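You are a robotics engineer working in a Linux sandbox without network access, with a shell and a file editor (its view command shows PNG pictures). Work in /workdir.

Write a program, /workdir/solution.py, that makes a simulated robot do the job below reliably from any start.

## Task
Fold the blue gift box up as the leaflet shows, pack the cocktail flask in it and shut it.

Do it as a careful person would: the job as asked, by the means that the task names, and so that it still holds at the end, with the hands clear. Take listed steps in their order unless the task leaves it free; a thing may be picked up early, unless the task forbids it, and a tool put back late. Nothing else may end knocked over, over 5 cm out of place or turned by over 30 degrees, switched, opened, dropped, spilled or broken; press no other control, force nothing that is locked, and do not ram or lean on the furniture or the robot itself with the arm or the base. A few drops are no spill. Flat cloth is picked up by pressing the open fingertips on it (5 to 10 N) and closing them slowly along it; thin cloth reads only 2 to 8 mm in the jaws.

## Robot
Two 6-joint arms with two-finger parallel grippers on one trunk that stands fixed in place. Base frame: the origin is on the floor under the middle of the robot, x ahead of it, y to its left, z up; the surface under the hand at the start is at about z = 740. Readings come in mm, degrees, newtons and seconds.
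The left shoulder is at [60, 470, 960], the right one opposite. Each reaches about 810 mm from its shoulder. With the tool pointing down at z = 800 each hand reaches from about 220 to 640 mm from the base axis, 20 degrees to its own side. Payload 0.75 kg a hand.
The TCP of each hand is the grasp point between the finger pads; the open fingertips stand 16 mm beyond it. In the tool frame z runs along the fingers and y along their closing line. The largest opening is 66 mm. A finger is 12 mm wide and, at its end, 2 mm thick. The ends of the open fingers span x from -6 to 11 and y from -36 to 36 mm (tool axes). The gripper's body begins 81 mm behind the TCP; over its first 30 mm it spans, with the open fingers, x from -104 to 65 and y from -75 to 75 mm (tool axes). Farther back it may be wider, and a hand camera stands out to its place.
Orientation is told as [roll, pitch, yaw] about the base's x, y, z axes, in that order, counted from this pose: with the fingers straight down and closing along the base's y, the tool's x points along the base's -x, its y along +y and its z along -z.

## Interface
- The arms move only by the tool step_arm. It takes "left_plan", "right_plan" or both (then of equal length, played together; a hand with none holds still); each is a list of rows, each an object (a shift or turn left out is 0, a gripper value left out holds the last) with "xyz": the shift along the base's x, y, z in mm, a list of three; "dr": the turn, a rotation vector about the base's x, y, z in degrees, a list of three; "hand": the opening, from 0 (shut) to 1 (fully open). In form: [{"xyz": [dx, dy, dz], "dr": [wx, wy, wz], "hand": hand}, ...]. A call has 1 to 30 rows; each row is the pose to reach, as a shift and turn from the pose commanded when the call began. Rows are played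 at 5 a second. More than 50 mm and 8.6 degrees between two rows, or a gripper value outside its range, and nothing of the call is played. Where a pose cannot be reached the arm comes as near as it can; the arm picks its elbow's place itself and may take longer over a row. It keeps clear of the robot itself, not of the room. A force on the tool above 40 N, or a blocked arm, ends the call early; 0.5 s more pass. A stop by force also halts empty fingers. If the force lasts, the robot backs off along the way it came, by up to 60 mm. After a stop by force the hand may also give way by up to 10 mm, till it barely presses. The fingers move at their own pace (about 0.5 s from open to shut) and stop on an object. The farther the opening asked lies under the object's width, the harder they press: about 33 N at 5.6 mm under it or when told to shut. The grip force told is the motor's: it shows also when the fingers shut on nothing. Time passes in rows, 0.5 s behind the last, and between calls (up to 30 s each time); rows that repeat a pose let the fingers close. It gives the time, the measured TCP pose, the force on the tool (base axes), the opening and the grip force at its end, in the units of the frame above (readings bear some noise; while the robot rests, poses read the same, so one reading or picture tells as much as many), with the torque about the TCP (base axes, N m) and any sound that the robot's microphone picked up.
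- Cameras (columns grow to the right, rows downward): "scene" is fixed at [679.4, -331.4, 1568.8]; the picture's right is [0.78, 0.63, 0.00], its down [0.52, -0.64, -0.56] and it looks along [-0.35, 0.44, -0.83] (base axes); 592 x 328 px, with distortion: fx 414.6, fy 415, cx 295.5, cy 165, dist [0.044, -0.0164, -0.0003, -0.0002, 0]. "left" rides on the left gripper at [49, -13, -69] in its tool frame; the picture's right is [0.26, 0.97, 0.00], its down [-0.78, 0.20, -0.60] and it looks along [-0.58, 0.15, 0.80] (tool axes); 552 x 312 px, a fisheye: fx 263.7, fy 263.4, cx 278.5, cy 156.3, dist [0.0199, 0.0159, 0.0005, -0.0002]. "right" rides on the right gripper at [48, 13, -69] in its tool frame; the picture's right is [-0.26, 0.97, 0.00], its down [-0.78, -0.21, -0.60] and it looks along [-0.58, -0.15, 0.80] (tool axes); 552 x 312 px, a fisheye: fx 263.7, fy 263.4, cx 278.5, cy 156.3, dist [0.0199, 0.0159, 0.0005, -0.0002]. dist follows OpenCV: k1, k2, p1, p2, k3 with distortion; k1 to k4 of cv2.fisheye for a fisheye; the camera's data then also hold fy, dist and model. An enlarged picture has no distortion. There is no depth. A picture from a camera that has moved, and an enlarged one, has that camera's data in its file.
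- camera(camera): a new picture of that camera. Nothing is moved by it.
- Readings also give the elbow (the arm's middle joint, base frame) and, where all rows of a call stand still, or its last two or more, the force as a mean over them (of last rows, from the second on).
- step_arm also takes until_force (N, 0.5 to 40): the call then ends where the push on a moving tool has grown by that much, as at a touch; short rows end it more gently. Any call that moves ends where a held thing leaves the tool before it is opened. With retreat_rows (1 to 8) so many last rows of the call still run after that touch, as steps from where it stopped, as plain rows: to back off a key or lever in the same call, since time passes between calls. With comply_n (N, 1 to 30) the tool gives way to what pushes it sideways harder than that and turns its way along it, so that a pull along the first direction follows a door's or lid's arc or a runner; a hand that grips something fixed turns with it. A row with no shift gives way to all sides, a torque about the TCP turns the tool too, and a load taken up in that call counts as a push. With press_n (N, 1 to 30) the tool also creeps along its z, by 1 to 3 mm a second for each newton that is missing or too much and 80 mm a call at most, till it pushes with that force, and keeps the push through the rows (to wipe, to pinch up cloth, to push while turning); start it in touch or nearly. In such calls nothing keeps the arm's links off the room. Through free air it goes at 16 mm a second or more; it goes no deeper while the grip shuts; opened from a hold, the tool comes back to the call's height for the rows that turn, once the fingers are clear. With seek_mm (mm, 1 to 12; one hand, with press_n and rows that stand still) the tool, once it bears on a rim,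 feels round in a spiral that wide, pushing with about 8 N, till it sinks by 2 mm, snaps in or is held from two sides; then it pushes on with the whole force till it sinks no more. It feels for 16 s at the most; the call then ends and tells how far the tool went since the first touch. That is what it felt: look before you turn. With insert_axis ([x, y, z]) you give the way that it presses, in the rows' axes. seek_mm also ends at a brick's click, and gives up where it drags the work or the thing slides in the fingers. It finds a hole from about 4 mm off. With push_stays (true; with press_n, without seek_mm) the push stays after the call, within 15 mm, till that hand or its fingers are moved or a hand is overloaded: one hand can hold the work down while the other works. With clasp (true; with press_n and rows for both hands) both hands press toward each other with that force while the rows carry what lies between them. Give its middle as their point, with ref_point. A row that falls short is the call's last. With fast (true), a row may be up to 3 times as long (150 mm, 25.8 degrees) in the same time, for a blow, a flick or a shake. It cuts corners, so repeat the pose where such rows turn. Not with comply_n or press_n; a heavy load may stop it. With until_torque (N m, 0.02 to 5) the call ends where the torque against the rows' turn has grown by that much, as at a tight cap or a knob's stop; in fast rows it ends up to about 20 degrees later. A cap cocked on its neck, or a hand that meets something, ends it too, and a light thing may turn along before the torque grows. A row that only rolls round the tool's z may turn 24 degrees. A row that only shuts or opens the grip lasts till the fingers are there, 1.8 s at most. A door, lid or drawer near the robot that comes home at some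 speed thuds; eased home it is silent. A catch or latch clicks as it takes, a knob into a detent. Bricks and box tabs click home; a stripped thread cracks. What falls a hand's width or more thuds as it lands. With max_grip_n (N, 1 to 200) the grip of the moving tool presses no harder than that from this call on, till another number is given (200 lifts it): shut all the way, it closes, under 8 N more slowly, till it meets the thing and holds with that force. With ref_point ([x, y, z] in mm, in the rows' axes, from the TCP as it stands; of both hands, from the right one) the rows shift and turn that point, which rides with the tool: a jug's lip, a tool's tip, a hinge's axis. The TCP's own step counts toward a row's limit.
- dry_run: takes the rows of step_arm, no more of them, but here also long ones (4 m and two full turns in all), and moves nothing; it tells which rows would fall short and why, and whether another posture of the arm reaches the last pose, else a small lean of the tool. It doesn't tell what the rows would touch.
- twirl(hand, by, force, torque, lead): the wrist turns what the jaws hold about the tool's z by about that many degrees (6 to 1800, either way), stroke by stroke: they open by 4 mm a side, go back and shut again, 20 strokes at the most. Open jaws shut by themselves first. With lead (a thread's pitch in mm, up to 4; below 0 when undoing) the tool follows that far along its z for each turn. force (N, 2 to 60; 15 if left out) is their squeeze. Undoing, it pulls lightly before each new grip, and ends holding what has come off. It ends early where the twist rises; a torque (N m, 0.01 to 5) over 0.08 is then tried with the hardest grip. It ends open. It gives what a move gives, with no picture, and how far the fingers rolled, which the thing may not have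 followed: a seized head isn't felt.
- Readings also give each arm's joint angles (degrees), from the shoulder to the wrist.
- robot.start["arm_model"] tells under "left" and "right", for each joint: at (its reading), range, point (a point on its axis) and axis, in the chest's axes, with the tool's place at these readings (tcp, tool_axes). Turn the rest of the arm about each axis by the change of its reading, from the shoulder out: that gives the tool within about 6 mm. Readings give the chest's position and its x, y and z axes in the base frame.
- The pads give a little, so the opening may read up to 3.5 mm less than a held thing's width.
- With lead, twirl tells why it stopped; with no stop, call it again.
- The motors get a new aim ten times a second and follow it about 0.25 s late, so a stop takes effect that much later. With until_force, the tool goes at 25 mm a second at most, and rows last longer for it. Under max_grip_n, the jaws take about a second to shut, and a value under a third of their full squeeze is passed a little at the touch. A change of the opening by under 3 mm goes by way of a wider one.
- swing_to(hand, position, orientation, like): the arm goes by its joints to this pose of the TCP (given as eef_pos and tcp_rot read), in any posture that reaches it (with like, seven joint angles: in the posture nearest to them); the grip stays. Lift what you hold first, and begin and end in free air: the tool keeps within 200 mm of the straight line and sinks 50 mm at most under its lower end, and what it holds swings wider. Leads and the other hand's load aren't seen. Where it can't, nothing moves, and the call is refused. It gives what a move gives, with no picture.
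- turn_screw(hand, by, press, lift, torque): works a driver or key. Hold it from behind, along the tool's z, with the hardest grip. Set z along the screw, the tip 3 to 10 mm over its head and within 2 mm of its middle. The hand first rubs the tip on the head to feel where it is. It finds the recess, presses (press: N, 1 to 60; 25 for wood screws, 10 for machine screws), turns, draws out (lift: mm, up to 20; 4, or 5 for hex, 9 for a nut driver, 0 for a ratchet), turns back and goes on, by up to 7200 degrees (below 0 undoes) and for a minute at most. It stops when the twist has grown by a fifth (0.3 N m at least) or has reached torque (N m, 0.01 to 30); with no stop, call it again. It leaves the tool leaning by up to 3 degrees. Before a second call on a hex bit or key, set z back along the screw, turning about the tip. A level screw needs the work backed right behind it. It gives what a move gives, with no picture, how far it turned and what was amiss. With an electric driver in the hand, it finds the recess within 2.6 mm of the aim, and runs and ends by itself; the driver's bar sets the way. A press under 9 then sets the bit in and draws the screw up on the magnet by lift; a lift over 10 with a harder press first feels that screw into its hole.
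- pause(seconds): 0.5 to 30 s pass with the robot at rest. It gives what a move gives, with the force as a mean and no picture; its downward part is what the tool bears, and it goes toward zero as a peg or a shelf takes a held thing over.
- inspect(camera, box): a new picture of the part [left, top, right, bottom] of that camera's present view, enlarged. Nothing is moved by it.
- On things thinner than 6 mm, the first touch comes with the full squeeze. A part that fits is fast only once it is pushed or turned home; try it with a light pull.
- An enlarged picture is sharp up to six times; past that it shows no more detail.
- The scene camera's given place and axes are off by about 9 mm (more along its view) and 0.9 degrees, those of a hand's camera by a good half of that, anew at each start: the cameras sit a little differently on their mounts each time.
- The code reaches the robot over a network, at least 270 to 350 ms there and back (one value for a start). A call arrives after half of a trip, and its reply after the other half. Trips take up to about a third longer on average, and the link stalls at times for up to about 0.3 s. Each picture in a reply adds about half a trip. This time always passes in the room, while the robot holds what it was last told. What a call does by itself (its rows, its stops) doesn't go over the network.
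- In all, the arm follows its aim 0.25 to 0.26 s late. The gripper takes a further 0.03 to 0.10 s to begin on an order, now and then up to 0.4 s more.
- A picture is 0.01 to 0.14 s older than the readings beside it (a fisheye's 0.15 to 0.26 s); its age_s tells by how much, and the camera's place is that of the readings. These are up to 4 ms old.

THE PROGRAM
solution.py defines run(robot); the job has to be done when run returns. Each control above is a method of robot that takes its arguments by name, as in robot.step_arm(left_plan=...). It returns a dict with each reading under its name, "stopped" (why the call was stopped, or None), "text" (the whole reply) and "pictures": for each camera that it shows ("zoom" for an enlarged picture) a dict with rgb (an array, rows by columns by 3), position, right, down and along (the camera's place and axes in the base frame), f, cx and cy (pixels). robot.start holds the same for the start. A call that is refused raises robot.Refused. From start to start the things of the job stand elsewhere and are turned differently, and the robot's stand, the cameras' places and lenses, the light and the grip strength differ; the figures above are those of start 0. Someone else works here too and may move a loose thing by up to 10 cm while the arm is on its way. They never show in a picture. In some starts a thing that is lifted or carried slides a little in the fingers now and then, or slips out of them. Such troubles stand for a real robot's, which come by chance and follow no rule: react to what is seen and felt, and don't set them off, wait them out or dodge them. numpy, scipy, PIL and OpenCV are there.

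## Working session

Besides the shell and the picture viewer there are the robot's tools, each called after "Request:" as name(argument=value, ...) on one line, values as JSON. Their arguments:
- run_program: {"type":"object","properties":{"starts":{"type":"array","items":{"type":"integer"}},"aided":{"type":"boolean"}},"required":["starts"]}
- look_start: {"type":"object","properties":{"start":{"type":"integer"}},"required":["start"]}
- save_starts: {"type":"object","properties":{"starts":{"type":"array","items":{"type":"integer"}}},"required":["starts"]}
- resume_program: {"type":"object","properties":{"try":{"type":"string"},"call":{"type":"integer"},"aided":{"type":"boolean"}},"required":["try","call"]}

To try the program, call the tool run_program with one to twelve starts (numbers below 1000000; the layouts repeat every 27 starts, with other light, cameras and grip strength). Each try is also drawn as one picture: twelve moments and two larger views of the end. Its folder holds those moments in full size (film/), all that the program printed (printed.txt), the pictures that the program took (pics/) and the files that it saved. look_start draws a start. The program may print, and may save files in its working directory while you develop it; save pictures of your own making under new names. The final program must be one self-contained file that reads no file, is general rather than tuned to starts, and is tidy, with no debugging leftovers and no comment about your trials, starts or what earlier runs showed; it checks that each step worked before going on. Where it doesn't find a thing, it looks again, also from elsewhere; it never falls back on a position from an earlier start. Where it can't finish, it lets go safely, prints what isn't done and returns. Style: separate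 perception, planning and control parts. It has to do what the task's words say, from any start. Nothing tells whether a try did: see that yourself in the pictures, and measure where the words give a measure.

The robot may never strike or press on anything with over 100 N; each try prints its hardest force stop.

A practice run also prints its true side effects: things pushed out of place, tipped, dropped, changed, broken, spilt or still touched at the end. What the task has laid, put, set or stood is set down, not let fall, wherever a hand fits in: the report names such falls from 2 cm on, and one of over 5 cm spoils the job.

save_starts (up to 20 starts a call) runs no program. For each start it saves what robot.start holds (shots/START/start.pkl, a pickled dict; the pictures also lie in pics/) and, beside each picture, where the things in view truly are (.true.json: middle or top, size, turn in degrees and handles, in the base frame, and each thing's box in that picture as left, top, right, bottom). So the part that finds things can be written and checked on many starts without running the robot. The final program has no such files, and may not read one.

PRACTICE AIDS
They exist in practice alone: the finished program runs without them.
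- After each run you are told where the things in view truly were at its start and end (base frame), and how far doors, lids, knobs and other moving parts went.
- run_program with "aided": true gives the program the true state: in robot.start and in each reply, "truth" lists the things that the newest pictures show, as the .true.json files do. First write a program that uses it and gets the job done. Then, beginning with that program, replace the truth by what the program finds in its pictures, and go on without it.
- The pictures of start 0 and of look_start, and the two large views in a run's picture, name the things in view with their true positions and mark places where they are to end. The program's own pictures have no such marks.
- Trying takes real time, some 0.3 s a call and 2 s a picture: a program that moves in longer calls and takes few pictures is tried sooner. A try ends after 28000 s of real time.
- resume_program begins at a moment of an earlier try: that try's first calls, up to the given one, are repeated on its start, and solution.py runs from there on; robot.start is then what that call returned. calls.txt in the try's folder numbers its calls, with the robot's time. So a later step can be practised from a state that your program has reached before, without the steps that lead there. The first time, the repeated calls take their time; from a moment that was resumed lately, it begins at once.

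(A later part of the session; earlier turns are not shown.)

```bash
cd /workdir && cat src/e_ctrl.py && cat src/d1_space.py
```

```text
# ----------------------------------------------------------------------------
# Control: arms that follow true fingertip poses in spite of offsets and friction
# ----------------------------------------------------------------------------
FRICTION = np.radians([0.16, 0.78, 0.39, 0.18, 0.18, 0.2])
STIFFNESS = 1000.0 * vec(90, 240, 250, 25, 70, 12)
SAG = np.radians([0.0, -2.25, -1.65, -9.0, -4.0, 0.0]) / 1000.0
BIAS_STEP, ASTRAY = np.radians(0.9), np.radians(10)
ROWS_PER_CALL = 30


class Trouble(Exception):
    """A step did not work."""


def rows_between(hand, first, second):
    """How many rows the robot needs from one set of joint angles to another."""
    (a, a_axes), (b, b_axes) = forward(hand, first), forward(hand, second)
    return 1 + int(max(np.linalg.norm(b - a) / 46.0, np.linalg.norm(turn_of(b_axes @ a_axes.T)) / 8.3))


class Arm:
    def __init__(self, hand):
        self.hand = hand
        self.build = Build(hand)
        self.bias = np.zeros(6)
        self.slip = np.zeros(6)
        self.push = np.zeros(6)
        self.q = self.gap = self.command = self.goal = self.q_goal = self.q_command = self.load = None
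        self.sure = False

    def read(self, reply):
        q = np.radians(np.delete(reply[self.hand + "_joint angles"], 2))
        q[[0, 3, 5]] *= -SIDE[self.hand]
        axes = from_rpy(reply[self.hand + "_tcp_rot"])
        self.read_pose = np.asarray(reply[self.hand + "_eef_pos"]) + TIP * axes[:, 2], axes
        tip, model_axes = forward(self.hand, q)
        weight = vec(1, 1, 1, 60, 60, 60)
        error = np.r_[self.read_pose[0] - TIP * axes[:, 2] - tip + TIP * model_axes[:, 2],
                      np.radians(turn_of(axes @ model_axes.T))] * weight
        jac = jacobian(self.hand, q) * weight[:, None]
        self.q = q + np.linalg.solve(jac.T @ jac + 60.0 ** 2 * np.eye(6), jac.T @ error)
        self.gap = reply[self.hand + "_finger_gap"]
        self.force = np.asarray(reply[self.hand + "_ft_force"])

    @property
    def pose(self):
        return self.build.pose(self.q)

    @property
    def offset(self):
        return self.build.offset

    @property
    def tip(self):
        return self.pose[0]

    @property
    def shape(self):
        return Shape(self.hand, self.q + self.offset, self.gap)

    def restart(self, command=None):
        """Forget the goal, after the robot has set the commanded pose itself."""
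        self.sure = command is not None
        self.command = command or forward(self.hand, self.q + self.sag(self.q))
        self.q_command = inverse(self.hand, *self.command, self.q)
        self.goal, self.q_goal = self.pose, self.q.copy()
        self.push = np.zeros(6)
        self.slip = np.clip((self.q_command - self.q - self.sag(self.q)) / FRICTION, -1, 1)

    def calibrate(self, build):
        self.build, self.goal = build, build.pose(self.q_goal)

    def sag(self, q):
        jac = jacobian(self.hand, q)
        centre = -125.0 * forward(self.hand, q)[1][:, 2]
        return -SAG * (jac[2] + np.cross(jac[3:].T, centre)[:, 2]) + self.bias

    def joints_for(self, tip, axes, near):
        q = inverse(self.hand, *self.build.inward(tip, axes), near + self.offset)
        if q is None or np.any(q - self.offset < JOINT_MIN) or np.any(q - self.offset > JOINT_MAX):
            raise Trouble("the %s arm cannot reach %s" % (self.hand, np.round(tip)))
        return q - self.offset

    def commands(self, rows, free):
        """Joint commands for rows of (tip, axes, gap, push), led by friction, sag and load."""
        out, last, slip = [], self.q if free else self.q_goal, self.slip
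        for tip, axes, gap, push, lead, joints in rows:
            q = self.joints_for(tip, axes, last) if joints is None else joints - self.offset
            load = jacobian(self.hand, q).T @ push / STIFFNESS
            slip = lead * np.clip(slip + (q - last) / (0.08 * FRICTION), -1, 1)
            out.append((q + self.sag(q) + load + slip * FRICTION, q, slip, gap))
            last = q
        return out

    def learn(self, q_before):
        """Update the joint bias from a move through free air."""
        lead = self.q_command - self.q - self.sag(self.q)
        moved = (self.q - q_before) * self.slip > np.radians(0.12)
        rest = lead - np.clip(lead, -FRICTION, FRICTION)
        self.bias += np.clip(np.where(moved, 0.6 * (lead - self.slip * FRICTION), 0.8 * rest), -BIAS_STEP, BIAS_STEP)

    def stiffness(self, direction):
        """Newtons for each mm that the fingertips are pushed that way."""
        return 1 / ((direction @ jacobian(self.hand, self.q)[:3]) ** 2 / STIFFNESS).sum()


class Rig:
    """Both arms and the link to the robot."""

    def __init__(self, robot):
        self.robot = robot
        self.arms = {hand: Arm(hand) for hand in HANDS}
        self.clicks = 0
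        self.take(robot.start)
        for arm in self.arms.values():
            arm.restart()

    def take(self, reply):
        self.reply = reply
        if "left_eef_pos" in reply:
            for arm in self.arms.values():
                arm.read(reply)
        return reply

    def call(self, name, **arguments):
        reply = self.take(getattr(self.robot, name)(**arguments))
        for hand, arm in self.arms.items():
            if "(%s hand): the force" % hand in str(reply.get("stopped")):
                arm.restart()
        self.clicks += any(line.startswith("heard") and "click" in line for line in reply["text"].splitlines())
        return reply

    def grip(self, hand, gap, rows=3, **options):
        """Move the fingers alone."""
        self.call("step_arm", **{hand + "_plan": [{"hand": gap / MAX_GAP}] * rows}, **options)
        if self.reply["stopped"]:
            self.arms[hand].restart()
        return not self.reply["stopped"]

    def swing(self, hand, joints):
        """Go by the joints, through free air, to true joint angles; this also fixes the commanded pose."""
        arm = self.arms[hand]
        q = joints - arm.offset
        command = forward(hand, q + arm.sag(q))
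        angles = np.degrees(q)
        angles[[0, 3, 5]] *= -SIDE[hand]
        self.call("swing_to", hand=hand, position=(command[0] - TIP * command[1][:, 2]).tolist(),
                  orientation=to_rpy(command[1]).tolist(), like=np.insert(angles, 2, 0.0).tolist())
        arm.restart(None if self.reply["stopped"] else command)

    def rows_for(self, paths, step, swivel):
        rows = {hand: [] for hand in paths}
        state = {hand: (*self.arms[hand].goal, None, self.arms[hand].push) for hand in paths}
        for i in range(max(len(path) for path in paths.values())):
            legs, count = {}, 1
            for hand, path in paths.items():
                way, (tip, axes, gap, push) = path[min(i, len(path) - 1)], state[hand]
                state[hand] = (tip if way.tip is None else np.asarray(way.tip, float),
                               axes if way.axes is None else way.axes, way.gap, way.push)
                shift, spin = state[hand][0] - tip, turn_of(state[hand][1] @ axes.T)
                legs[hand] = tip, axes, push, shift, spin, not way.rest
                count = max(count, way.rows if i < len(path) else 1, int(np.ceil(np.linalg.norm(shift) / step - 0.01)),
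                            int(np.ceil(np.linalg.norm(spin) / swivel - 0.01)))
            for hand, (tip, axes, push, shift, spin, lead) in legs.items():
                for f in np.arange(1, count + 1) / count:
                    rows[hand].append((tip + f * shift, turn(f * spin) @ axes, state[hand][2],
                                       push + f * (state[hand][3] - push), lead, None))
        return rows

    def move(self, paths, step=25.0, swivel=5.0, free=(), **options):
        """Run both hands' waypoints together. `free` names the hands that touch nothing."""
        paths = {h: p if isinstance(p, list) else [p] for h, p in paths.items()}
        return self.play(self.rows_for(paths, step, swivel), free, **options)

    def play(self, rows, free, **options):
        """Send rows to the robot; False if it stopped on the way."""
        arms = [self.arms[hand] for hand in rows]
        commands = [arm.commands(rows[arm.hand], arm.hand in free) for arm in arms]
        steps, last = [], [arm.q_command for arm in arms]
        for row in zip(*commands):
            count = max(rows_between(arm.hand, q, c[0]) for arm, q, c in zip(arms, last, row))
            steps += [[(q + (c[0] - q) * k / count, c[3]) for q, c in zip(last, row)] for k in range(1, count + 1)]
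            last = [c[0] for c in row]
        before = [c[-2][1] if len(c) > 1 else arm.q for arm, c in zip(arms, commands)]
        for first in range(0, len(steps), ROWS_PER_CALL):
            part = steps[first:first + ROWS_PER_CALL]
            plans = {arm.hand + "_plan": [self.row(arm, *step[i]) for step in part] for i, arm in enumerate(arms)}
            reply = self.call("step_arm", **plans, **options)
            astray = any(np.all(np.abs(arm.q - q)[[3, 5]] > ASTRAY) for arm, (q, _) in zip(arms, part[-1]))
            if reply["stopped"] or astray or "out of reach" in reply["text"]:
                for arm in arms:
                    arm.restart()
                return False
            for arm, (q, _) in zip(arms, part[-1]):
                arm.q_command, arm.command = q, forward(arm.hand, q)
        for arm, path, q_before in zip(arms, commands, before):
            arm.goal, arm.push = rows[arm.hand][-1][:2], rows[arm.hand][-1][3]
            arm.q_goal, arm.slip = path[-1][1:3]
            if arm.hand in free and arm.sure:
                arm.learn(q_before)
        return True

    def bear(self, hand, force):
        """Press down with this force on what the fingertips stand on."""
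        arm = self.arms[hand]
        self.move({hand: Way(vec(*arm.goal[0][:2], arm.tip[2]), arm.goal[1], push=-force * UP, rest=True, rows=2)})

    def insist(self, hand, tip, axes, push=(0, 0, 0), times=2, most=8.0):
        """Aim beyond a pose by as much as the soft joints fall short of it."""
        arm = self.arms[hand]
        for _ in range(times):
            miss, twist = tip - arm.tip, turn_of(axes @ arm.pose[1].T)
            aim = arm.goal[0] + miss * min(1, most / (np.linalg.norm(miss) + 1e-6))
            self.move({hand: Way(aim, turn(twist) @ arm.goal[1], push=push, rows=2)})

    def travel(self, hand, way, things, bend=1, **options):
        """Go to a waypoint through free air, round the things and the other arm."""
        arm = self.arms[hand]
        if not arm.sure:
            self.swing(hand, arm.q + arm.offset)
        end = posture(hand, *arm.build.inward(way.tip, way.axes), bend, -4)
        gap = arm.gap if way.gap is None else way.gap
        line = None if end is None else plan_route(hand, arm.q_goal + arm.offset, end, gap,
                                                   self.arms[OTHER[hand]].shape, things, arm.load)
        if line is None:
            raise Trouble("no free way for the %s arm to %s" % (hand, np.round(way.tip)))
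        if line[-1][4] * arm.q[4] < 0:
            straight = [i for i, q in enumerate(line) if abs(abs(q[4]) - BENT_WRIST) < 1e-6]
            self.follow(hand, line[:straight[0] + 1], None, **options)
            self.swing(hand, line[straight[-1]])
            line = line[straight[-1]:]
        self.follow(hand, line, way.gap, **options)

    def follow(self, hand, line, gap, **options):
        arm = self.arms[hand]
        rows = [(*arm.build.pose(q - arm.offset), gap if 3 * i >= len(line) - 1 else None, np.zeros(6), True, q)
                for i, q in enumerate(line)]
        if not self.play({hand: rows}, [hand], **options):
            raise Trouble("the %s arm was stopped on its way" % hand)

    @staticmethod
    def row(arm, q, gap):
        tip, axes = forward(arm.hand, q)
        shift = tip - TIP * axes[:, 2] - arm.command[0] + TIP * arm.command[1][:, 2]
        row = {"xyz": shift.tolist(), "dr": turn_of(axes @ arm.command[1].T).tolist()}
        if gap is not None:
            row["hand"] = float(np.clip(gap / MAX_GAP, 0, 1))
        return row


# ----------------------------------------------------------------------------
# Planning: the shape of the arms, and ways through free space
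# ----------------------------------------------------------------------------
HAND_BLOCKS = [((-20, -76, -118), (30, 76, -94)), ((38, -24, -112), (66, 24, -84)),
               ((-115, -26, -160), (-62, 26, -116)), ((-70, -30, -150), (30, 30, -116)),
               ((-28, -34, -235), (28, 34, -118))]
ROBOT_BLOCKS = [((-400, -700, 855), (182, 700, 915)), ((-400, -150, 0), (120, 150, 855))]
ARM_RADIUS = 34.0
BENT_WRIST = np.radians(25)
NO_ROOM = -99.0


class Way:
    """A waypoint: true fingertip pose, finger gap (mm) and the force (N) to push with.

    The force acts at the point `at`. With `rest` the command no longer leads the joints' friction."""

    def __init__(self, tip=None, axes=None, gap=None, push=(0, 0, 0), at=None, rest=False, rows=1):
        self.tip, self.axes, self.gap, self.rest, self.rows = tip, axes, gap, rest, rows
        self.push = np.r_[push, np.zeros(3) if at is None else np.cross(at - tip, push)]


@lru_cache(None)
def hand_blocks(gap):
    """The hand as blocks in its tool axes, from the point between the fingertips."""
    blocks = list(HAND_BLOCKS)
    for near, far in ((0, 8), (8, 18), (18, 30), (30, 46), (46, 66), (66, 94)):
        inner, outer = gap / 2 + 0.08 * near, gap / 2 + min(2 + 0.42 * far, 26)
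        width = min(5.5 + 0.32 * far, 28)
        blocks += [((-width, inner, -far), (width, outer, -near)), ((-width, -outer, -far), (width, -inner, -near))]
    return np.array(blocks, float)


@lru_cache(None)
def hand_points(gap):
    points = []
    for low, high in hand_blocks(gap):
        lines = [np.linspace(a, b, int((b - a) / 30) + 2) for a, b in zip(low, high)]
        points.append(np.stack(np.meshgrid(*lines), -1).reshape(-1, 3))
    return np.vstack(points)


def block_distance(points, blocks):
    blocks = np.asarray(blocks, float)
    beyond = np.maximum(blocks[:, 0] - points[:, None], points[:, None] - blocks[:, 1])
    return float((np.linalg.norm(np.maximum(beyond, 0), axis=2) + np.minimum(beyond.max(2), 0)).min())


class Shape:
    """The room that an arm takes up at true joint angles q."""

    def __init__(self, hand, q, gap):
        elbow, wrist, self.tip, self.axes, _ = chain(hand, q)
        self.gap = 6 * int(round(gap / 6))
        self.spine = np.linspace(wrist, elbow, 9)
        self.points = self.tip + hand_points(self.gap) @ self.axes.T
        self.links = (wrist, elbow), (elbow, shoulder_of(hand))

    def hulls(self, fingers_only):
        """The corners of convex bodies that hold the arm with a little to spare."""
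        corners = np.array(list(product((0, 1), repeat=3)))
        blocks = hand_blocks(self.gap)[len(HAND_BLOCKS) * fingers_only:] + np.array([[-1], [1]]) * (2 if fingers_only else 5)
        bodies = [self.tip + block[corners, (0, 1, 2)] @ self.axes.T for block in blocks]
        return bodies + [np.vstack([end + 64 * (corners - 0.5) for end in link]) for link in self.links if not fingers_only]

    def distance(self, points, limit=60.0):
        """Distance to a cloud of points, up to `limit`."""
        if not len(points):
            return limit
        limit = min(limit, cdist(points, self.spine).min() - ARM_RADIUS)
        local = (points - self.tip) @ self.axes
        near = local[np.all(np.abs(local - (-25, 0, -118)) < vec(90, 76, 118) + max(limit, 0), axis=1)]
        return min(limit, block_distance(near, hand_blocks(self.gap))) if len(near) else limit

    def distance_to_arm(self, other):
        return min(self.distance(other.points), other.distance(self.points),
                   cdist(self.spine, other.spine).min() - 2 * ARM_RADIUS)

    def distance_to_robot(self):
        return min(block_distance(self.points, ROBOT_BLOCKS), block_distance(self.spine, ROBOT_BLOCKS) - ARM_RADIUS)

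    def height(self):
        return self.points[:, 2].min() - TABLE_Z


def posture(hand, tip, axes, bend=1, room=0.0):
    """True joint angles for a pose, the wrist bent down (1) or up (-1), well within all limits; or None."""
    q = inverse(hand, tip, axes, vec(0, 0, 1.5, 0, 1.2, 0))
    if q is None:
        return None
    if q[4] * bend < 0:
        q[3:] = q[3] + np.pi, -q[4], q[5] + np.pi
    q[[3, 5]] = (q[[3, 5]] + np.pi) % (2 * np.pi) - np.pi
    return q if joint_room(q) > room else None


def joint_room(q):
    """Degrees to the nearest joint limit or to the straight wrist."""
    return np.degrees(min((q - SAFE_MIN).min(), (SAFE_MAX - q).min(), abs(q[4]) - STRAIGHT_WRIST))


def joint_line(hand, start, end, step=38.0, swivel=7.0):
    """Joint angles from start (left out) to end, a row of the robot apart."""
    if start[4] * end[4] < 0 and np.abs(end - start)[[0, 1, 2, 3, 5]].max() > 1e-9:
        before, after = (start + (end - start) * start[4] / (start[4] - end[4]) for _ in range(2))
        before[4], after[4] = np.sign(start[4]) * BENT_WRIST, np.sign(end[4]) * BENT_WRIST
        return joint_line(hand, start, before) + joint_line(hand, before, after) + joint_line(hand, after, end)
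    poses = [forward(hand, q) for q in np.linspace(start, end, 7)]
    pace = max(max(np.linalg.norm(b[0] - a[0]) / step, np.linalg.norm(turn_of(b[1] @ a[1].T)) / swivel)
               for a, b in zip(poses, poses[1:]))
    count = max(6 * pace, np.degrees(np.abs(end - start).max()) / 12)
    return list(np.linspace(start, end, int(count) + 2)[1:])


def plan_route(hand, start, end, gap, other, things, load=None):
    """A way in joint space that keeps clear of the other arm, the robot, the table and the things."""
    def room(q):
        shape = Shape(hand, q, gap)
        loaded = 60.0 if load is None else cdist(shape.tip + load @ shape.axes.T, things).min()
        return vec(shape.height(), shape.distance_to_robot(), shape.distance_to_arm(other), shape.distance(things), loaded)

    def shifted(q, shift):
        tip, axes = forward(hand, q)
        found = posture(hand, tip + shift, axes, np.sign(q[4]))
        return q if found is None or np.abs(found - q).max() > 1.2 else found

    wanted = vec(30, 15, 30, 22, 28)
    ends = [(forward(hand, q)[0], np.minimum(room(q) - 2.0, wanted)) for q in (start, end)]

    def clear(q):
        tip = forward(hand, q)[0]
        least = np.min([need + 0.1 * max(np.linalg.norm(tip - at) - 30, 0) for at, need in ends] + [wanted], 0)
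        return np.all(room(q) >= least)

    homeward = unit((shoulder_of(hand) - forward(hand, end)[0]) * (0, 1, 0))
    routes = [[]] + [[shifted(start, a * UP + b * homeward), shifted(end, a * UP + b * homeward)]
                     for a, b in ((35, 0), (70, 0), (40, 70), (120, 40), (70, 140), (190, 100))]
    rng = np.random.default_rng(0)
    for _ in range(120):
        vias = [shifted(q, rng.uniform((-60, -90, 0), (90, 90, 200)) + 50 * homeward) for q in (start, end)]
        middle = (vias[0] + vias[1]) / 2 + rng.normal(0, 0.25, 6) - vec(0, 0.2, 0, 0, 0, 0)
        middle[4] = np.sign(end[4]) * max(middle[4] * np.sign(end[4]), 1.2 * BENT_WRIST)
        routes.append([vias[0], np.clip(middle, SAFE_MIN, SAFE_MAX), vias[1]])
    for vias in routes:
        stops = [start] + vias + [end]
        line = [q for a, b in zip(stops, stops[1:]) for q in joint_line(hand, a, b)]
        if all(clear(q) for q in line[::3] + line[1::3] + line[2::3]):
            return line
    return None


def clearance(hand, ways, things, bend=1, enough=10.0):
    """The least room (mm, or degrees of a joint) that the arm has along the waypoints."""
    q, room = posture(hand, ways[0].tip, ways[0].axes, bend), enough
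    joints, gap = [], 0
    for way in ways:
        q = None if q is None else inverse(hand, way.tip, way.axes, q)
        if q is None or joint_room(q) < -3:
            return NO_ROOM
        gap = gap if way.gap is None else way.gap
        joints.append((q, gap))
    for q, gap in joints:
        shape = Shape(hand, q, gap)
        body = shape.points[(shape.points - shape.tip) @ shape.axes[:, 2] < -31]
        room = min(room, body[:, 2].min() - TABLE_Z - 3, shape.distance_to_robot() - 10, shape.distance(things, room),
                   joint_room(q) + 3)
    return room
```

```bash
cd /workdir && cat devtools.py && cat dev.py solution.py && cat tmp/s1.py && cut -c1-220 runs/077_start2/log.txt | tail -40
```

```text
import os,time,traceback,io,copy
L,R='left','right'
def dump(o,f):
    try: f.write(pickle.dumps(o));f.close()
    except Exception as e: say('DUMP FAILED',e)
def tangles(r): return {t['name'][14:]:t['now'] for t in r.get('truth',[]) if 'now' in t}
def tthing(r,n):
    for t in r.get('truth',[]):
        if t['name']==n: return t
MID={'base':(0,0),'back wall':(77,0),'front wall':(-76.8,0),'lid':(152.3,0),'tuck flap':(224.3,0)}
for _n,_s in SIDE.items():
    for _k,_v in{'back ear':(75.6,107.15),'front ear':(-75.7,107.15),'inner wall':(0,170.9),'lid wing':(153.4,95.25),'outer wall':(0,114.05),'wall top':(0,142.9)}.items(): MID[_n+' '+_k]=(_v[0],_s*_v[1])
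class TRUE: angles={};frame=None;tilt=0;flask=None;last={};out=None
def absorb(r):
    TRUE.angles.update(tangles(r));t=tthing(r,'blue gift box');f=tthing(r,'cocktail flask')
    if f: TRUE.flask=f
    if not t: return
    TRUE.frame=Frame(*t['centre'][:2],wrap(t['yaw']+90));TRUE.tilt=t['tilt']
    T={t['name'][14:] or 'base':t['centre'] for t in r['truth'] if t['name'].startswith('blue') and 'centre' in t}
    b0=Box(Frame(0,0,0),TRUE.angles);ks=[k for k in T if k in MID]
    if len(ks)<4 or TRUE.tilt>2: return
    a=np.array([b0.place(k,(*MID[k],1.5))[:2] for k in ks]);b=np.array([T[k][:2] for k in ks],float)
    th=np.angle(((b-b.mean(0))@[1,1j]*np.conj((a-a.mean(0))@[1,1j])).sum())
    TRUE.frame=Frame(*(b.mean(0)-rot_z(th)[:2,:2]@a.mean(0)),np.degrees(th))
def tbox(): return Box(TRUE.frame,TRUE.angles)
def abbr(k): return ''.join(w[0] for w in k.split())
_take=Rig.take
def _dtake(g,r):
    absorb(r);g.t=r.get('t',getattr(g,'t',0));g.ncalls=getattr(g,'ncalls',-1)+1;return _take(g,r)
Rig.take=_dtake
def say(*a):
    if TRUE.out is None: TRUE.out=open('log.txt','a')
    print(*a,file=TRUE.out,flush=True)
def _note(j,t,h=None):
    g=j.rig;r=g.reply;F=TRUE.frame or j.box.frame;s=''
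    if h: A=g.arms[h];s='%s %s e%s %.1f F%s g%.1f'%(h[0],F.local(A.tip).round(),F.local(A.tip)-F.local(A.goal[0]),np.linalg.norm(turn_of(A.pose[1]@A.goal[1].T)),(A.force@F.axes).round(),A.gap);s+=' Q%s'%np.degrees(A.q-A.q_goal).round() if np.abs(A.q-A.q_goal).max()>.1 else ''
    now={abbr(k):round(v) for k,v in TRUE.angles.items()};ch=[]
    if TRUE.frame: now.update(x=round(F.origin[0]),y=round(F.origin[1]),h=round(F.heading),t=TRUE.tilt)
        if abs(v-TRUE.last.get(k,0))>1: ch.append('%s=%d'%(k,v));TRUE.last[k]=v
    say('%d %s'%(g.ncalls,t),s,*ch,r.get('stopped') or '',*[l for l in r['text'].split('\n') if 'sound' in l or 'heard' in l or 'short' in l])
Worker.note=_note
_Shot=Shot.__init__
def _shot(s,camera,picture,arm=None):
    _Shot(s,camera,picture,arm);s.raw=dict(camera=camera,lens=s.view.lens,png=cv2.imencode('.png',picture['rgb'])[1],position=s.position,axes=s.axes,q=getattr(s,'q',None));s.view.raw=s.raw
Shot.__init__=_shot
def unraw(d):
    s=Shot(d['camera'],{**d['lens'],'rgb':cv2.imdecode(d['png'],1)});s.position,s.axes,s.q=d['position'],d['axes'],d['q'];s.view.rgb=cv2.imdecode(d['png'],1);return s
def pack(b): return b.frame.params(),dict(b.angles)
def unpack(p): return Box(Frame(*p[0]),p[1])
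def diff(a,b,names=()):
    d=a.frame.params()-b.frame.params();d[2]=wrap(d[2]);return '%s '%d+' '.join('%s%+.0f'%(abbr(k),a.angles[k]-b.angles[k]) for k in PANELS if k in names or abs(a.angles[k]-b.angles[k])>12)
MODE=dict(truth=False,pin=True)
_views=Eyes.views
def _dviews(e,*a,**k):
    e.last=_views(e,*a,**k);return e.last
Eyes.views=_dviews
_find=Worker.find_box
def _dfind(j,guess,spread,doubts):
    t=time.process_time();mock=type(j.rig.robot).__name__=='Mock'
    if mock: return guess
    box=_find(j,guess,spread,doubts);T=tbox() if TRUE.frame else box
    dump(dict(shots=[v.raw for v in j.eyes.last],mounts=j.eyes.mounts.numbers,guess=pack(guess),spread=spread,doubts=doubts,true=pack(T),found=pack(box),tilt=TRUE.tilt,arms={h:(a.q+a.offset,a.gap) for h,a in j.arms.items()}),open('look_%03d.pkl'%j.rig.ncalls,'wb'))
    j.note('LOOK %s %s %.1fs'%(''.join(v.raw['camera'][0] for v in j.eyes.last),diff(box,T,doubts) if TRUE.frame else (box.frame.params(),{abbr(k):round(box.angles[k]) for k in doubts}),time.process_time()-t))
    return T if MODE['truth'] else box
Worker.find_box=_dfind
def _dcal(shots,box):
    dump(dict(shots=[s.raw for s in shots],box=pack(box),true=TRUE.frame and pack(tbox())),open('cal.pkl','wb'))
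    r=calibrate(shots,box)
    if TRUE.frame: say('free cal',diff(r[1],tbox()),r[2],r[0].numbers)
    return calibrate(shots,tbox(),(.1,.1,.05)) if MODE['pin'] and TRUE.frame else r
Job.calibrate=staticmethod(_dcal)
_ff=Job.find_flask
def _dff(j):
    if type(j.rig.robot).__name__=='Mock': return j.world.flask
    f=_ff(j);dump(dict(shots=[v.raw for v in j.eyes.last],mounts=j.eyes.mounts.numbers,true=TRUE.flask),open('flask_%03d.pkl'%j.rig.ncalls,'wb'))
    if TRUE.flask: d=f.params()-(*TRUE.flask['centre'][:2],TRUE.flask['yaw']);d[2]=wrap(d[2]);j.note('FLASK %s err %s'%(f.params(),d))
    return f
Job.find_flask=_dff
def state(j):
    return dict(arms={h:{k:v for k,v in vars(a).items() if k!='build'} for h,a in j.arms.items()},box=pack(j.box),held=j.held,places={k:p.params() for k,p in j.places.items()},mounts=j.eyes.mounts.numbers,first={k:s.raw for k,s in j.eyes.first.items()},
        world=(j.world.outline,j.world.leaflet.params(),j.world.flask and j.world.flask.params()),true=dict(TRUE.angles),n=j.rig.ncalls)
def checkpoint(name):
    f=getattr(Job,name)
    def g(j,*a):
        tag='_'.join([name,*[str(x) for x in a if isinstance(x,str)]])
        if j.box: dump(state(j),open('ck_%03d_%s.pkl'%(j.rig.ncalls,tag),'wb'))
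        say('== %s call %d t=%.0f'%(tag,j.rig.ncalls,j.rig.t));TRUE.stage=tag;return f(j,*a)
    setattr(Job,name,g)
for _n in 'survey clear_table raise_wall prepare_side raise_flap lock_right lock_left pack_flask fold_wings shut_lid'.split(): checkpoint(_n)
def resume(robot,run,call):
    d=pickle.load(open(glob.glob('/workdir/runs/%s*/ck_%03d_*.pkl'%(run,call))[0],'rb'));j=Job.__new__(Job);TRUE.angles.update(d['true'])
    j.rig=Rig(robot);j.rig.ncalls=d['n'];j.arms,j.move=j.rig.arms,j.rig.move;j.eyes=Eyes.__new__(Eyes);j.eyes.rig=j.rig;j.eyes.mounts=Mounts(d['mounts']);j.eyes.first={k:unraw(v) for k,v in d['first'].items()}
    for h,a in j.arms.items(): vars(a).update(d['arms'][h]);a.build=j.eyes.mounts.builds[h]
    j.box,j.held,j.places=unpack(d['box']),d['held'],{k:Frame(*p) for k,p in d['places'].items()};w=d['world'];j.world=World(w[0],Frame(*w[1]),None if w[2] is None else Frame(*w[2]));return j
def attempt(f):
    t=time.time()
    try: r=f() or 'DONE'
    except Exception as e: say(traceback.format_exc());r='%s: %s'%(type(e).__name__,e)
    say('END',r);print(getattr(TRUE,'stage',''),r,'%.0f s real'%(time.time()-t))
def why(hand,plan,box,other=None,bend=1,lim=6,skip=()):
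    q=None;gap=0
    for name,ways in plan:
        for w in ways if isinstance(ways,list) else []:
            q=posture(hand,w.tip,w.axes,bend) if q is None else inverse(hand,w.tip,w.axes,q)
            if q is None: print(name,'unreachable');continue
            gap=gap if w.gap is None else w.gap;sh=Shape(hand,q,gap);d={abbr(k):sh.distance((lambda p:p[p[:,2]>748])(box.points([k]))) for k in PANELS if not any(u in k for u in skip)}
            d['rob']=sh.distance_to_robot()-10;d['j']=joint_room(q)+3;d['tab']=sh.points[(sh.points-sh.tip)@sh.axes[:,2]<-31][:,2].min()-743
            if other: d['arm']=sh.distance_to_arm(other)
            if min(d.values())<lim: print('  ',name,{k:round(v) for k,v in d.items() if v<lim},np.degrees(q).round() if d['j']<lim else '')

_play=Rig.play
def _dplay(g,rows,free,**o):
    b={h:a.bias.copy() for h,a in g.arms.items()};r=_play(g,rows,free,**o)
    big=[h for h in rows if h in free and r and np.linalg.norm(g.arms[h].tip-g.arms[h].goal[0])>13]
    if big or not r and not g.reply['stopped']: say(g.ncalls,'ODD',big,[np.degrees(g.arms[h].q-g.arms[h].q_goal).round() for h in big],' / '.join(l for l in g.reply['text'].split('\n') if not l.startswith(('left_','right_','chest','t:')))[:400])
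    return r
Rig.play=_dplay
import sys,pickle,glob
for _f in sorted(glob.glob('/workdir/src/*.py')): exec(compile(open(_f).read(),_f,'exec'))
np.set_printoptions(suppress=True,precision=1,linewidth=200)
exec(compile(open('/workdir/devtools.py').read(),'/workdir/devtools.py','exec'))
exec(open('/workdir/dev.py').read())
def run(robot):
    attempt(lambda:Job(robot).do())
# compact per-start summary: python3 tmp/s1.py RUN
import sys,glob,re
for d in sorted(glob.glob('/workdir/runs/%s_start*'%sys.argv[1]),key=lambda s:int(s.split('start')[1])):
    t=open(d+'/log.txt').read();out=[]
    for part in t.split('== ')[1:]:
        name=part.split()[0];n=lambda p:len(re.findall(p,part));o=''
        if name=='clear_table' or name=='pack_flask': o='g%d'%n(r'\d gripped')+('n%d'%n(r'\d drawn') if n(r'\d drawn') else '')
        if name.startswith('raise_wall'): o='s%dp%df%d'%(n(r'\d dragged'),n(r'\d down l'),n(r'\d over'))
        if name.startswith('prepare'): o='a%d'%n(' room ')
        if name.startswith('raise_flap'): o='t%d'%n('tipped')
        if name.startswith('lock'): o='r%d'%n(r'\d rock')
        if name.startswith('fold_w'): o='w%d'%n(r'\d squeezed')
        if name.startswith('shut'): o='q%d'%n(r'\d squeezed')
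        if n('passed its limit'): o+='!%d'%n('passed its limit')
        if n('agreeing'): o+='?%s'%min(re.findall(r'agreeing 0(\.\d+)',part))
        e=[max(map(abs,map(float,m.split()))) for m in re.findall(r'LOOK \w+ \[([^\]]*)\] (?:[a-z]+[+-]| )',part)]
        if e and max(e)>2: o+='E%.0f'%max(e)
        for m in re.findall(r'TROUBLE (.*?)  ',part): o+=' <%s>'%m[:44]
        if o: out.append(''.join(w[0] for w in name.split('_'))+':'+o)
    print(d.split('start')[1],' '.join(out),'|',(re.findall('END (.{0,20})',t) or ['-'])[0])
83 start l [  1. 149.  59.] e[ 0.9  2.8 -1.8] 0.8 F[-2.  6.  1.] g66.0 
84 near l [  0. 189.  17.] e[ 0.3  2.3 -0.4] 0.8 F[-1. -1.  3.] g66.0 
85 touch l [  1. 187.   6.] e[ 1.2  0.4 -0.5] 0.5 F[ 1.  1. 14.] g66.0 
86 dragged 11 l [  3. 187.   6.] e[0. 0. 0.] 0.0 F[ 3. -6.  3.] g66.0 x=307 y=93 h=14 stopped in row 2 (left hand): the force on the tool passed its limit at 40 N (the readings are from after the stop); the commanded pos
86 slid to [313.5  96.   13.6] l [  3. 187.   6.] e[0. 0. 0.] 0.0 F[ 3. -6.  3.] g66.0 stopped in row 2 (left hand): the force on the tool passed its limit at 40 N (the readings are from after the stop); the commanded po
92 LOOK slr [-0.3  0.3  0.1]  0.9s  
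92 ('back',) room 5  
96 LOOK slr [-0.2  0.4  0. ]  0.2s  
97 start l [ 74. 103.  63.] e[ 1.8 -0.  -1.5] 0.4 F[-3.  6.  0.] g66.0 
98 near l [ 71. 104.  18.] e[-1.   0.7 -2.2] 0.3 F[ 1. -1.  2.] g66.0 
99 near l [ 72. 103.   5.] e[-0.3 -0.1 -0.6] 0.4 F[-3.  5.  3.] g66.0 
100 down l [ 73. 103.   2.] e[0.8 0.3 0.9] 0.5 F[ 1. -3. 21.] g65.5 
101 shut -13.3 l [ 73. 101.   2.] e[0.7 0.6 0.8] 0.6 F[ 2. -2. 22.] g61.9 y=95 
102 tilt 3 l [ 73. 101.   5.] e[0.7 0.1 0.2] 0.5 F[-4.  6. 28.] g61.4 lbe=8 
103 tilt 18 l [73. 99. 13.] e[ 0.8 -0.6  0.1] 0.5 F[-4.  7. 27.] g60.0 lbe=27 
104 tilt 28 l [73. 96. 18.] e[ 0.9 -0.6  0.3] 0.6 F[-3.  9. 27.] g58.1 lbe=40 
105 tilt 40 l [73. 91. 23.] e[ 0.7 -1.2  0.5] 0.6 F[-2.  9. 27.] g55.2 lbe=55 
106 tilt 42 l [73. 91. 23.] e[0.7 0.  1.2] 0.3 F[-3. 12. 28.] g54.2 lbe=58 
111 LOOK slr [-0.4  0.8 -0.1] lbe+0 0.4s  lbe=28 x=309 y=91 
111 (-15, -35, (-15, -45, 150), 0, 16) room 5  
115 LOOK slr [-0.5  0.6 -0.1]  0.2s  
116 start r [-27. -78.  52.] e[-0.1 -1.7 -6. ] 0.8 F[ 3.  2. -0.] g0.0 
117 near r [-15. -36.  15.] e[ 0.2 -2.1 -2.1] 0.7 F[-7. -6.  4.] g0.0 
118 touch r [-16. -35.   4.] e[-0.9 -1.2 -2.4] 1.5 F[ 0.  2. 14.] g0.0 
119 ('back',) room -2  
121 near l [ 98. 115.  34.] e[-1.2 -0.1 -0.2] 0.3 F[ 1. -0.  3.] g49.9 
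122 near l [ 97. 111.  30.] e[ 0.7  0.1 -0.5] 0.3 F[-2.  2.  3.] g49.9 
123 in l [ 87. 104.  20.] e[-1.5  1.3 -0.9] 0.4 F[0. 0. 3.] g49.9 
124 gripped l [87. 99. 21.] e[2.8 3.  5.2] 0.6 F[ 3.  7. 16.] g1.9 lbe=54 
128 over l [38. 94. 42.] e[ 4.5 -0.7  6.3] 1.2 F[ 6. -4.  4.] g1.9 bw=140 rbe=-6 lbe=-68 x=306 y=89 h=11 
135 LOOK slr [-0.3  0.2 -0. ] bw-1 l+2 lbe+3 rbe+0 1.7s  bw=82 rbe=-1 lbe=-34 x=301 
== raise_wall_front call 135 t=293
135 TROUBLE the box could not be slid to a good place  
138 LOOK slr [-0.3  0.3 -0.1] fw+0 bw-1 l+2 lfe-0 rfe-1 1.7s  
== raise_wall_front call 138 t=293
138 TROUBLE the box could not be slid to a good place  
141 LOOK slr [-0.3  0.2 -0.1] fw+0 bw-1 l+2 lfe-0 rfe-0 1.8s  
== raise_wall_front call 141 t=293
141 TROUBLE the box could not be slid to a good place  
END raise the front wall; fold in the left ears and raise that side; fold in the right ears and raise that side; lock the right wall; lock the left wall; pack the flask; fold in the wings of the lid; shut the lid (the bo
```

```bash
cd /workdir && cut -c1-220 runs/077_start3/log.txt | tail -60
```

```text
== survey call 0 t=0
0 leaflet [639.2 325.8 -43.9] 0.96 flask [ 596.  -111.7   49.4] 0.86  x=307 y=38 h=62 
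free cal [ 3.1 -3.2 -0.2]  0.6724635203179018 [ 0.3 -0.1  0.3 -2.  -2.3 -7.4 -0.8 -0.7  2.   0.  -0.1 -4.  -1.9 11.4 -0.2 -0.1 -0.1 -0.1  0.3  0.2 -2.1  0.6  1.   0.4  2.2  0.6 -0.  -0.3 -2.4  2.9  0.6  0.6 -0.3 -0.   1.
 -0.3]
46 calibrated 0.67 [ 0.5 -0.1  0.3 -2.  -2.3 -7.4 -5.5  1.7  2.   0.  -0.1 -4.  -1.9 11.4 -0.2 -0.1 -0.1  0.2  0.3  0.2 -2.1  0.6  1.1 -0.7  4.4  0.6 -0.  -0.3 -2.4  2.8  0.6  0.6 -0.3 -0.  -0.6 -5.2  0.9  0.1 -0.9
 -0.1]  
46 leaflet [651.  323.9 -44.6] 0.96 flask [ 607.4 -122.9   52. ] 0.88  
== clear_table call 46 t=98
46 places [array([322.,  80.,   4.]), array([445.,  62., -15.]), array([390.,  80.,   2.]), array([405.,  70.,   0.]), array([420.,  65., -12.]), array([435.,  55.,   3.])]  
49 FLASK [ 607.3 -123.2   52. ] err [-2.7 -0.2  1. ]  
== raise_wall_back call 49 t=98
49 (0, -186, (0, 30, 90), 66.0, 13) room 5  
52 LOOK sr [-0.1 -0.2 -0.1]  0.2s  
53 start l [  -0. -155.   64.] e[-0.1  0.7 -2.8] 0.4 F[ 6. 10.  2.] g66.1 
54 near l [   3. -186.   16.] e[ 3.8 -0.3 -0.7] 0.3 F[ 6. 13.  4.] g66.1 
55 touch l [   2. -188.    8.] e[ 2.4 -2.7  2.8] 0.7 F[-3. -5. 17.] g66.1 
56 dragged 11 l [  -4. -187.    8.] e[25.3  4.1  0. ] 2.9 F[ 5. -8.  7.] g65.5 x=315 y=82 h=20 
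59 slid to [320.5  75.8   9.8] l [  -5. -187.    9.] e[-0.2  0.1  0.1] 0.4 F[-3. 11.  3.] g66.1 x=308 y=75 h=17 
64 LOOK slr [-0.  -0.1 -0.1]  1.0s  
65 (0, 186, (0, -42, 90), 66.0, 13) room 4  
69 LOOK slr [-0.  -0.1 -0.2]  0.2s  
70 start l [  2. 148.  59.] e[ 1.4  1.9 -1.7] 0.7 F[-1.  7.  2.] g66.1 
71 near l [  0. 188.  18.] e[-0.4  1.7  0.5] 0.7 F[ 0. -2.  3.] g66.1 
72 touch l [  1. 187.   6.] e[ 0.3  1.  -0. ] 0.6 F[-0.  0. 19.] g65.8 
73 dragged 11 l [  1. 187.   6.] e[0. 0. 0.] 0.0 F[-1. -0.  4.] g65.8 stopped in row 4 (left hand): the force on the tool passed its limit at 40 N (the readings are from after the stop); the commanded pose is now the mea
73 slid to [312.6  77.   12.3] l [  1. 187.   6.] e[0. 0. 0.] 0.0 F[-1. -0.  4.] g65.8 stopped in row 4 (left hand): the force on the tool passed its limit at 40 N (the readings are from after the stop); the commanded po
79 LOOK slr [-0.4  0.2 -0.2]  0.9s  
79 ('back',) room 5  
83 LOOK slr [-0.2 -0.1 -0.1]  0.2s  
84 start l [ 73. 103.  62.] e[ 1.1  0.8 -1.9] 0.4 F[-2.  4.  2.] g66.1 
85 near l [ 72. 104.  18.] e[-0.2  1.4 -1.8] 0.1 F[ 1. -0.  4.] g66.1 
86 near l [ 71. 103.   5.] e[-1.2  0.3 -0.5] 0.4 F[-3.  5.  4.] g66.1 
87 down l [ 72. 104.   3.] e[0.3 2.  1.4] 0.4 F[-3.  2. 24.] g65.5 
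88 shut -11.5 l [ 73. 102.   3.] e[0.3 2.3 1.4] 0.4 F[-2.  1. 26.] g61.6 x=306 y=77 
89 tilt 3 l [ 73. 102.   6.] e[ 0.3 -0.   0.9] 0.2 F[-5.  6. 27.] g61.3 lbe=7 
90 tilt 18 l [72. 99. 13.] e[ 0.2 -0.9  0.5] 0.6 F[-4.  8. 28.] g59.6 lbe=26 
91 tilt 28 l [73. 97. 18.] e[ 0.4 -0.7  1. ] 0.7 F[-4.  9. 27.] g58.0 lbe=39 
92 tilt 40 l [73. 93. 23.] e[ 0.6 -1.1  0.8] 0.9 F[-3.  9. 27.] g54.6 lbe=54 
93 tilt 42 l [73. 92. 23.] e[0.6 0.  1.8] 0.9 F[-5. 12. 27.] g54.3 lbe=57 
98 LOOK slr [-0.3  0.3 -0.2] lbe-1 0.2s  lbe=26 y=75 
98 (-15, -35, (-15, -45, 150), 0, 16) room 5  
102 LOOK slr [-0.2  0.6 -0.1]  0.2s  h=15 
103 start r [-27. -78.  57.] e[-0.3 -1.7 -1.2] 0.2 F[-5. -5.  4.] g0.0 
104 near r [-15. -36.  17.] e[ 0.4 -1.7  0.1] 0.4 F[-5. -5.  4.] g0.0 
105 touch r [-15. -36.   4.] e[-0.3 -2.  -2.2] 1.2 F[ 0.  3. 15.] g0.0 
106 ('back',) room -2  
108 near l [100. 115.  34.] e[ 0.1 -0.3 -0.5] 0.2 F[-4.  4.  4.] g50.1 
109 near l [ 97. 112.  31.] e[ 0.3  1.  -0.3] 0.2 F[ 1. -1.  3.] g50.1 
110 in l [ 88. 103.  20.] e[-1.   0.2 -1. ] 0.3 F[1. 1. 3.] g50.1 
111 gripped l [89. 98. 21.] e[4.3 2.1 4.6] 0.5 F[ 1.  7. 15.] g2.0 lbe=54 
114 TROUBLE the left arm cannot reach [333. 188. 775.]  bw=67 lbe=8 
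121 LOOK slr [-0.6  0.4 -0.1] bw-1 l+1 lbe-0 rbe-2 1.9s  bw=34 lbe=24 x=301 y=70 h=17 
== raise_wall_back call 121 t=243
121 TROUBLE the box could not be slid to a good place  
124 LOOK slr [-0.5  0.3 -0.1] bw-2 l+2 lbe+0 rbe-1 2.1s  
== raise_wall_back call 124 t=243
124 TROUBLE the box could not be slid to a good place  
END raise the back wall; raise the front wall; fold in the left ears and raise that side; fold in the right ears and raise that side; lock the right wall; lock the left wall; pack the flask; fold in the wings of the lid;
```

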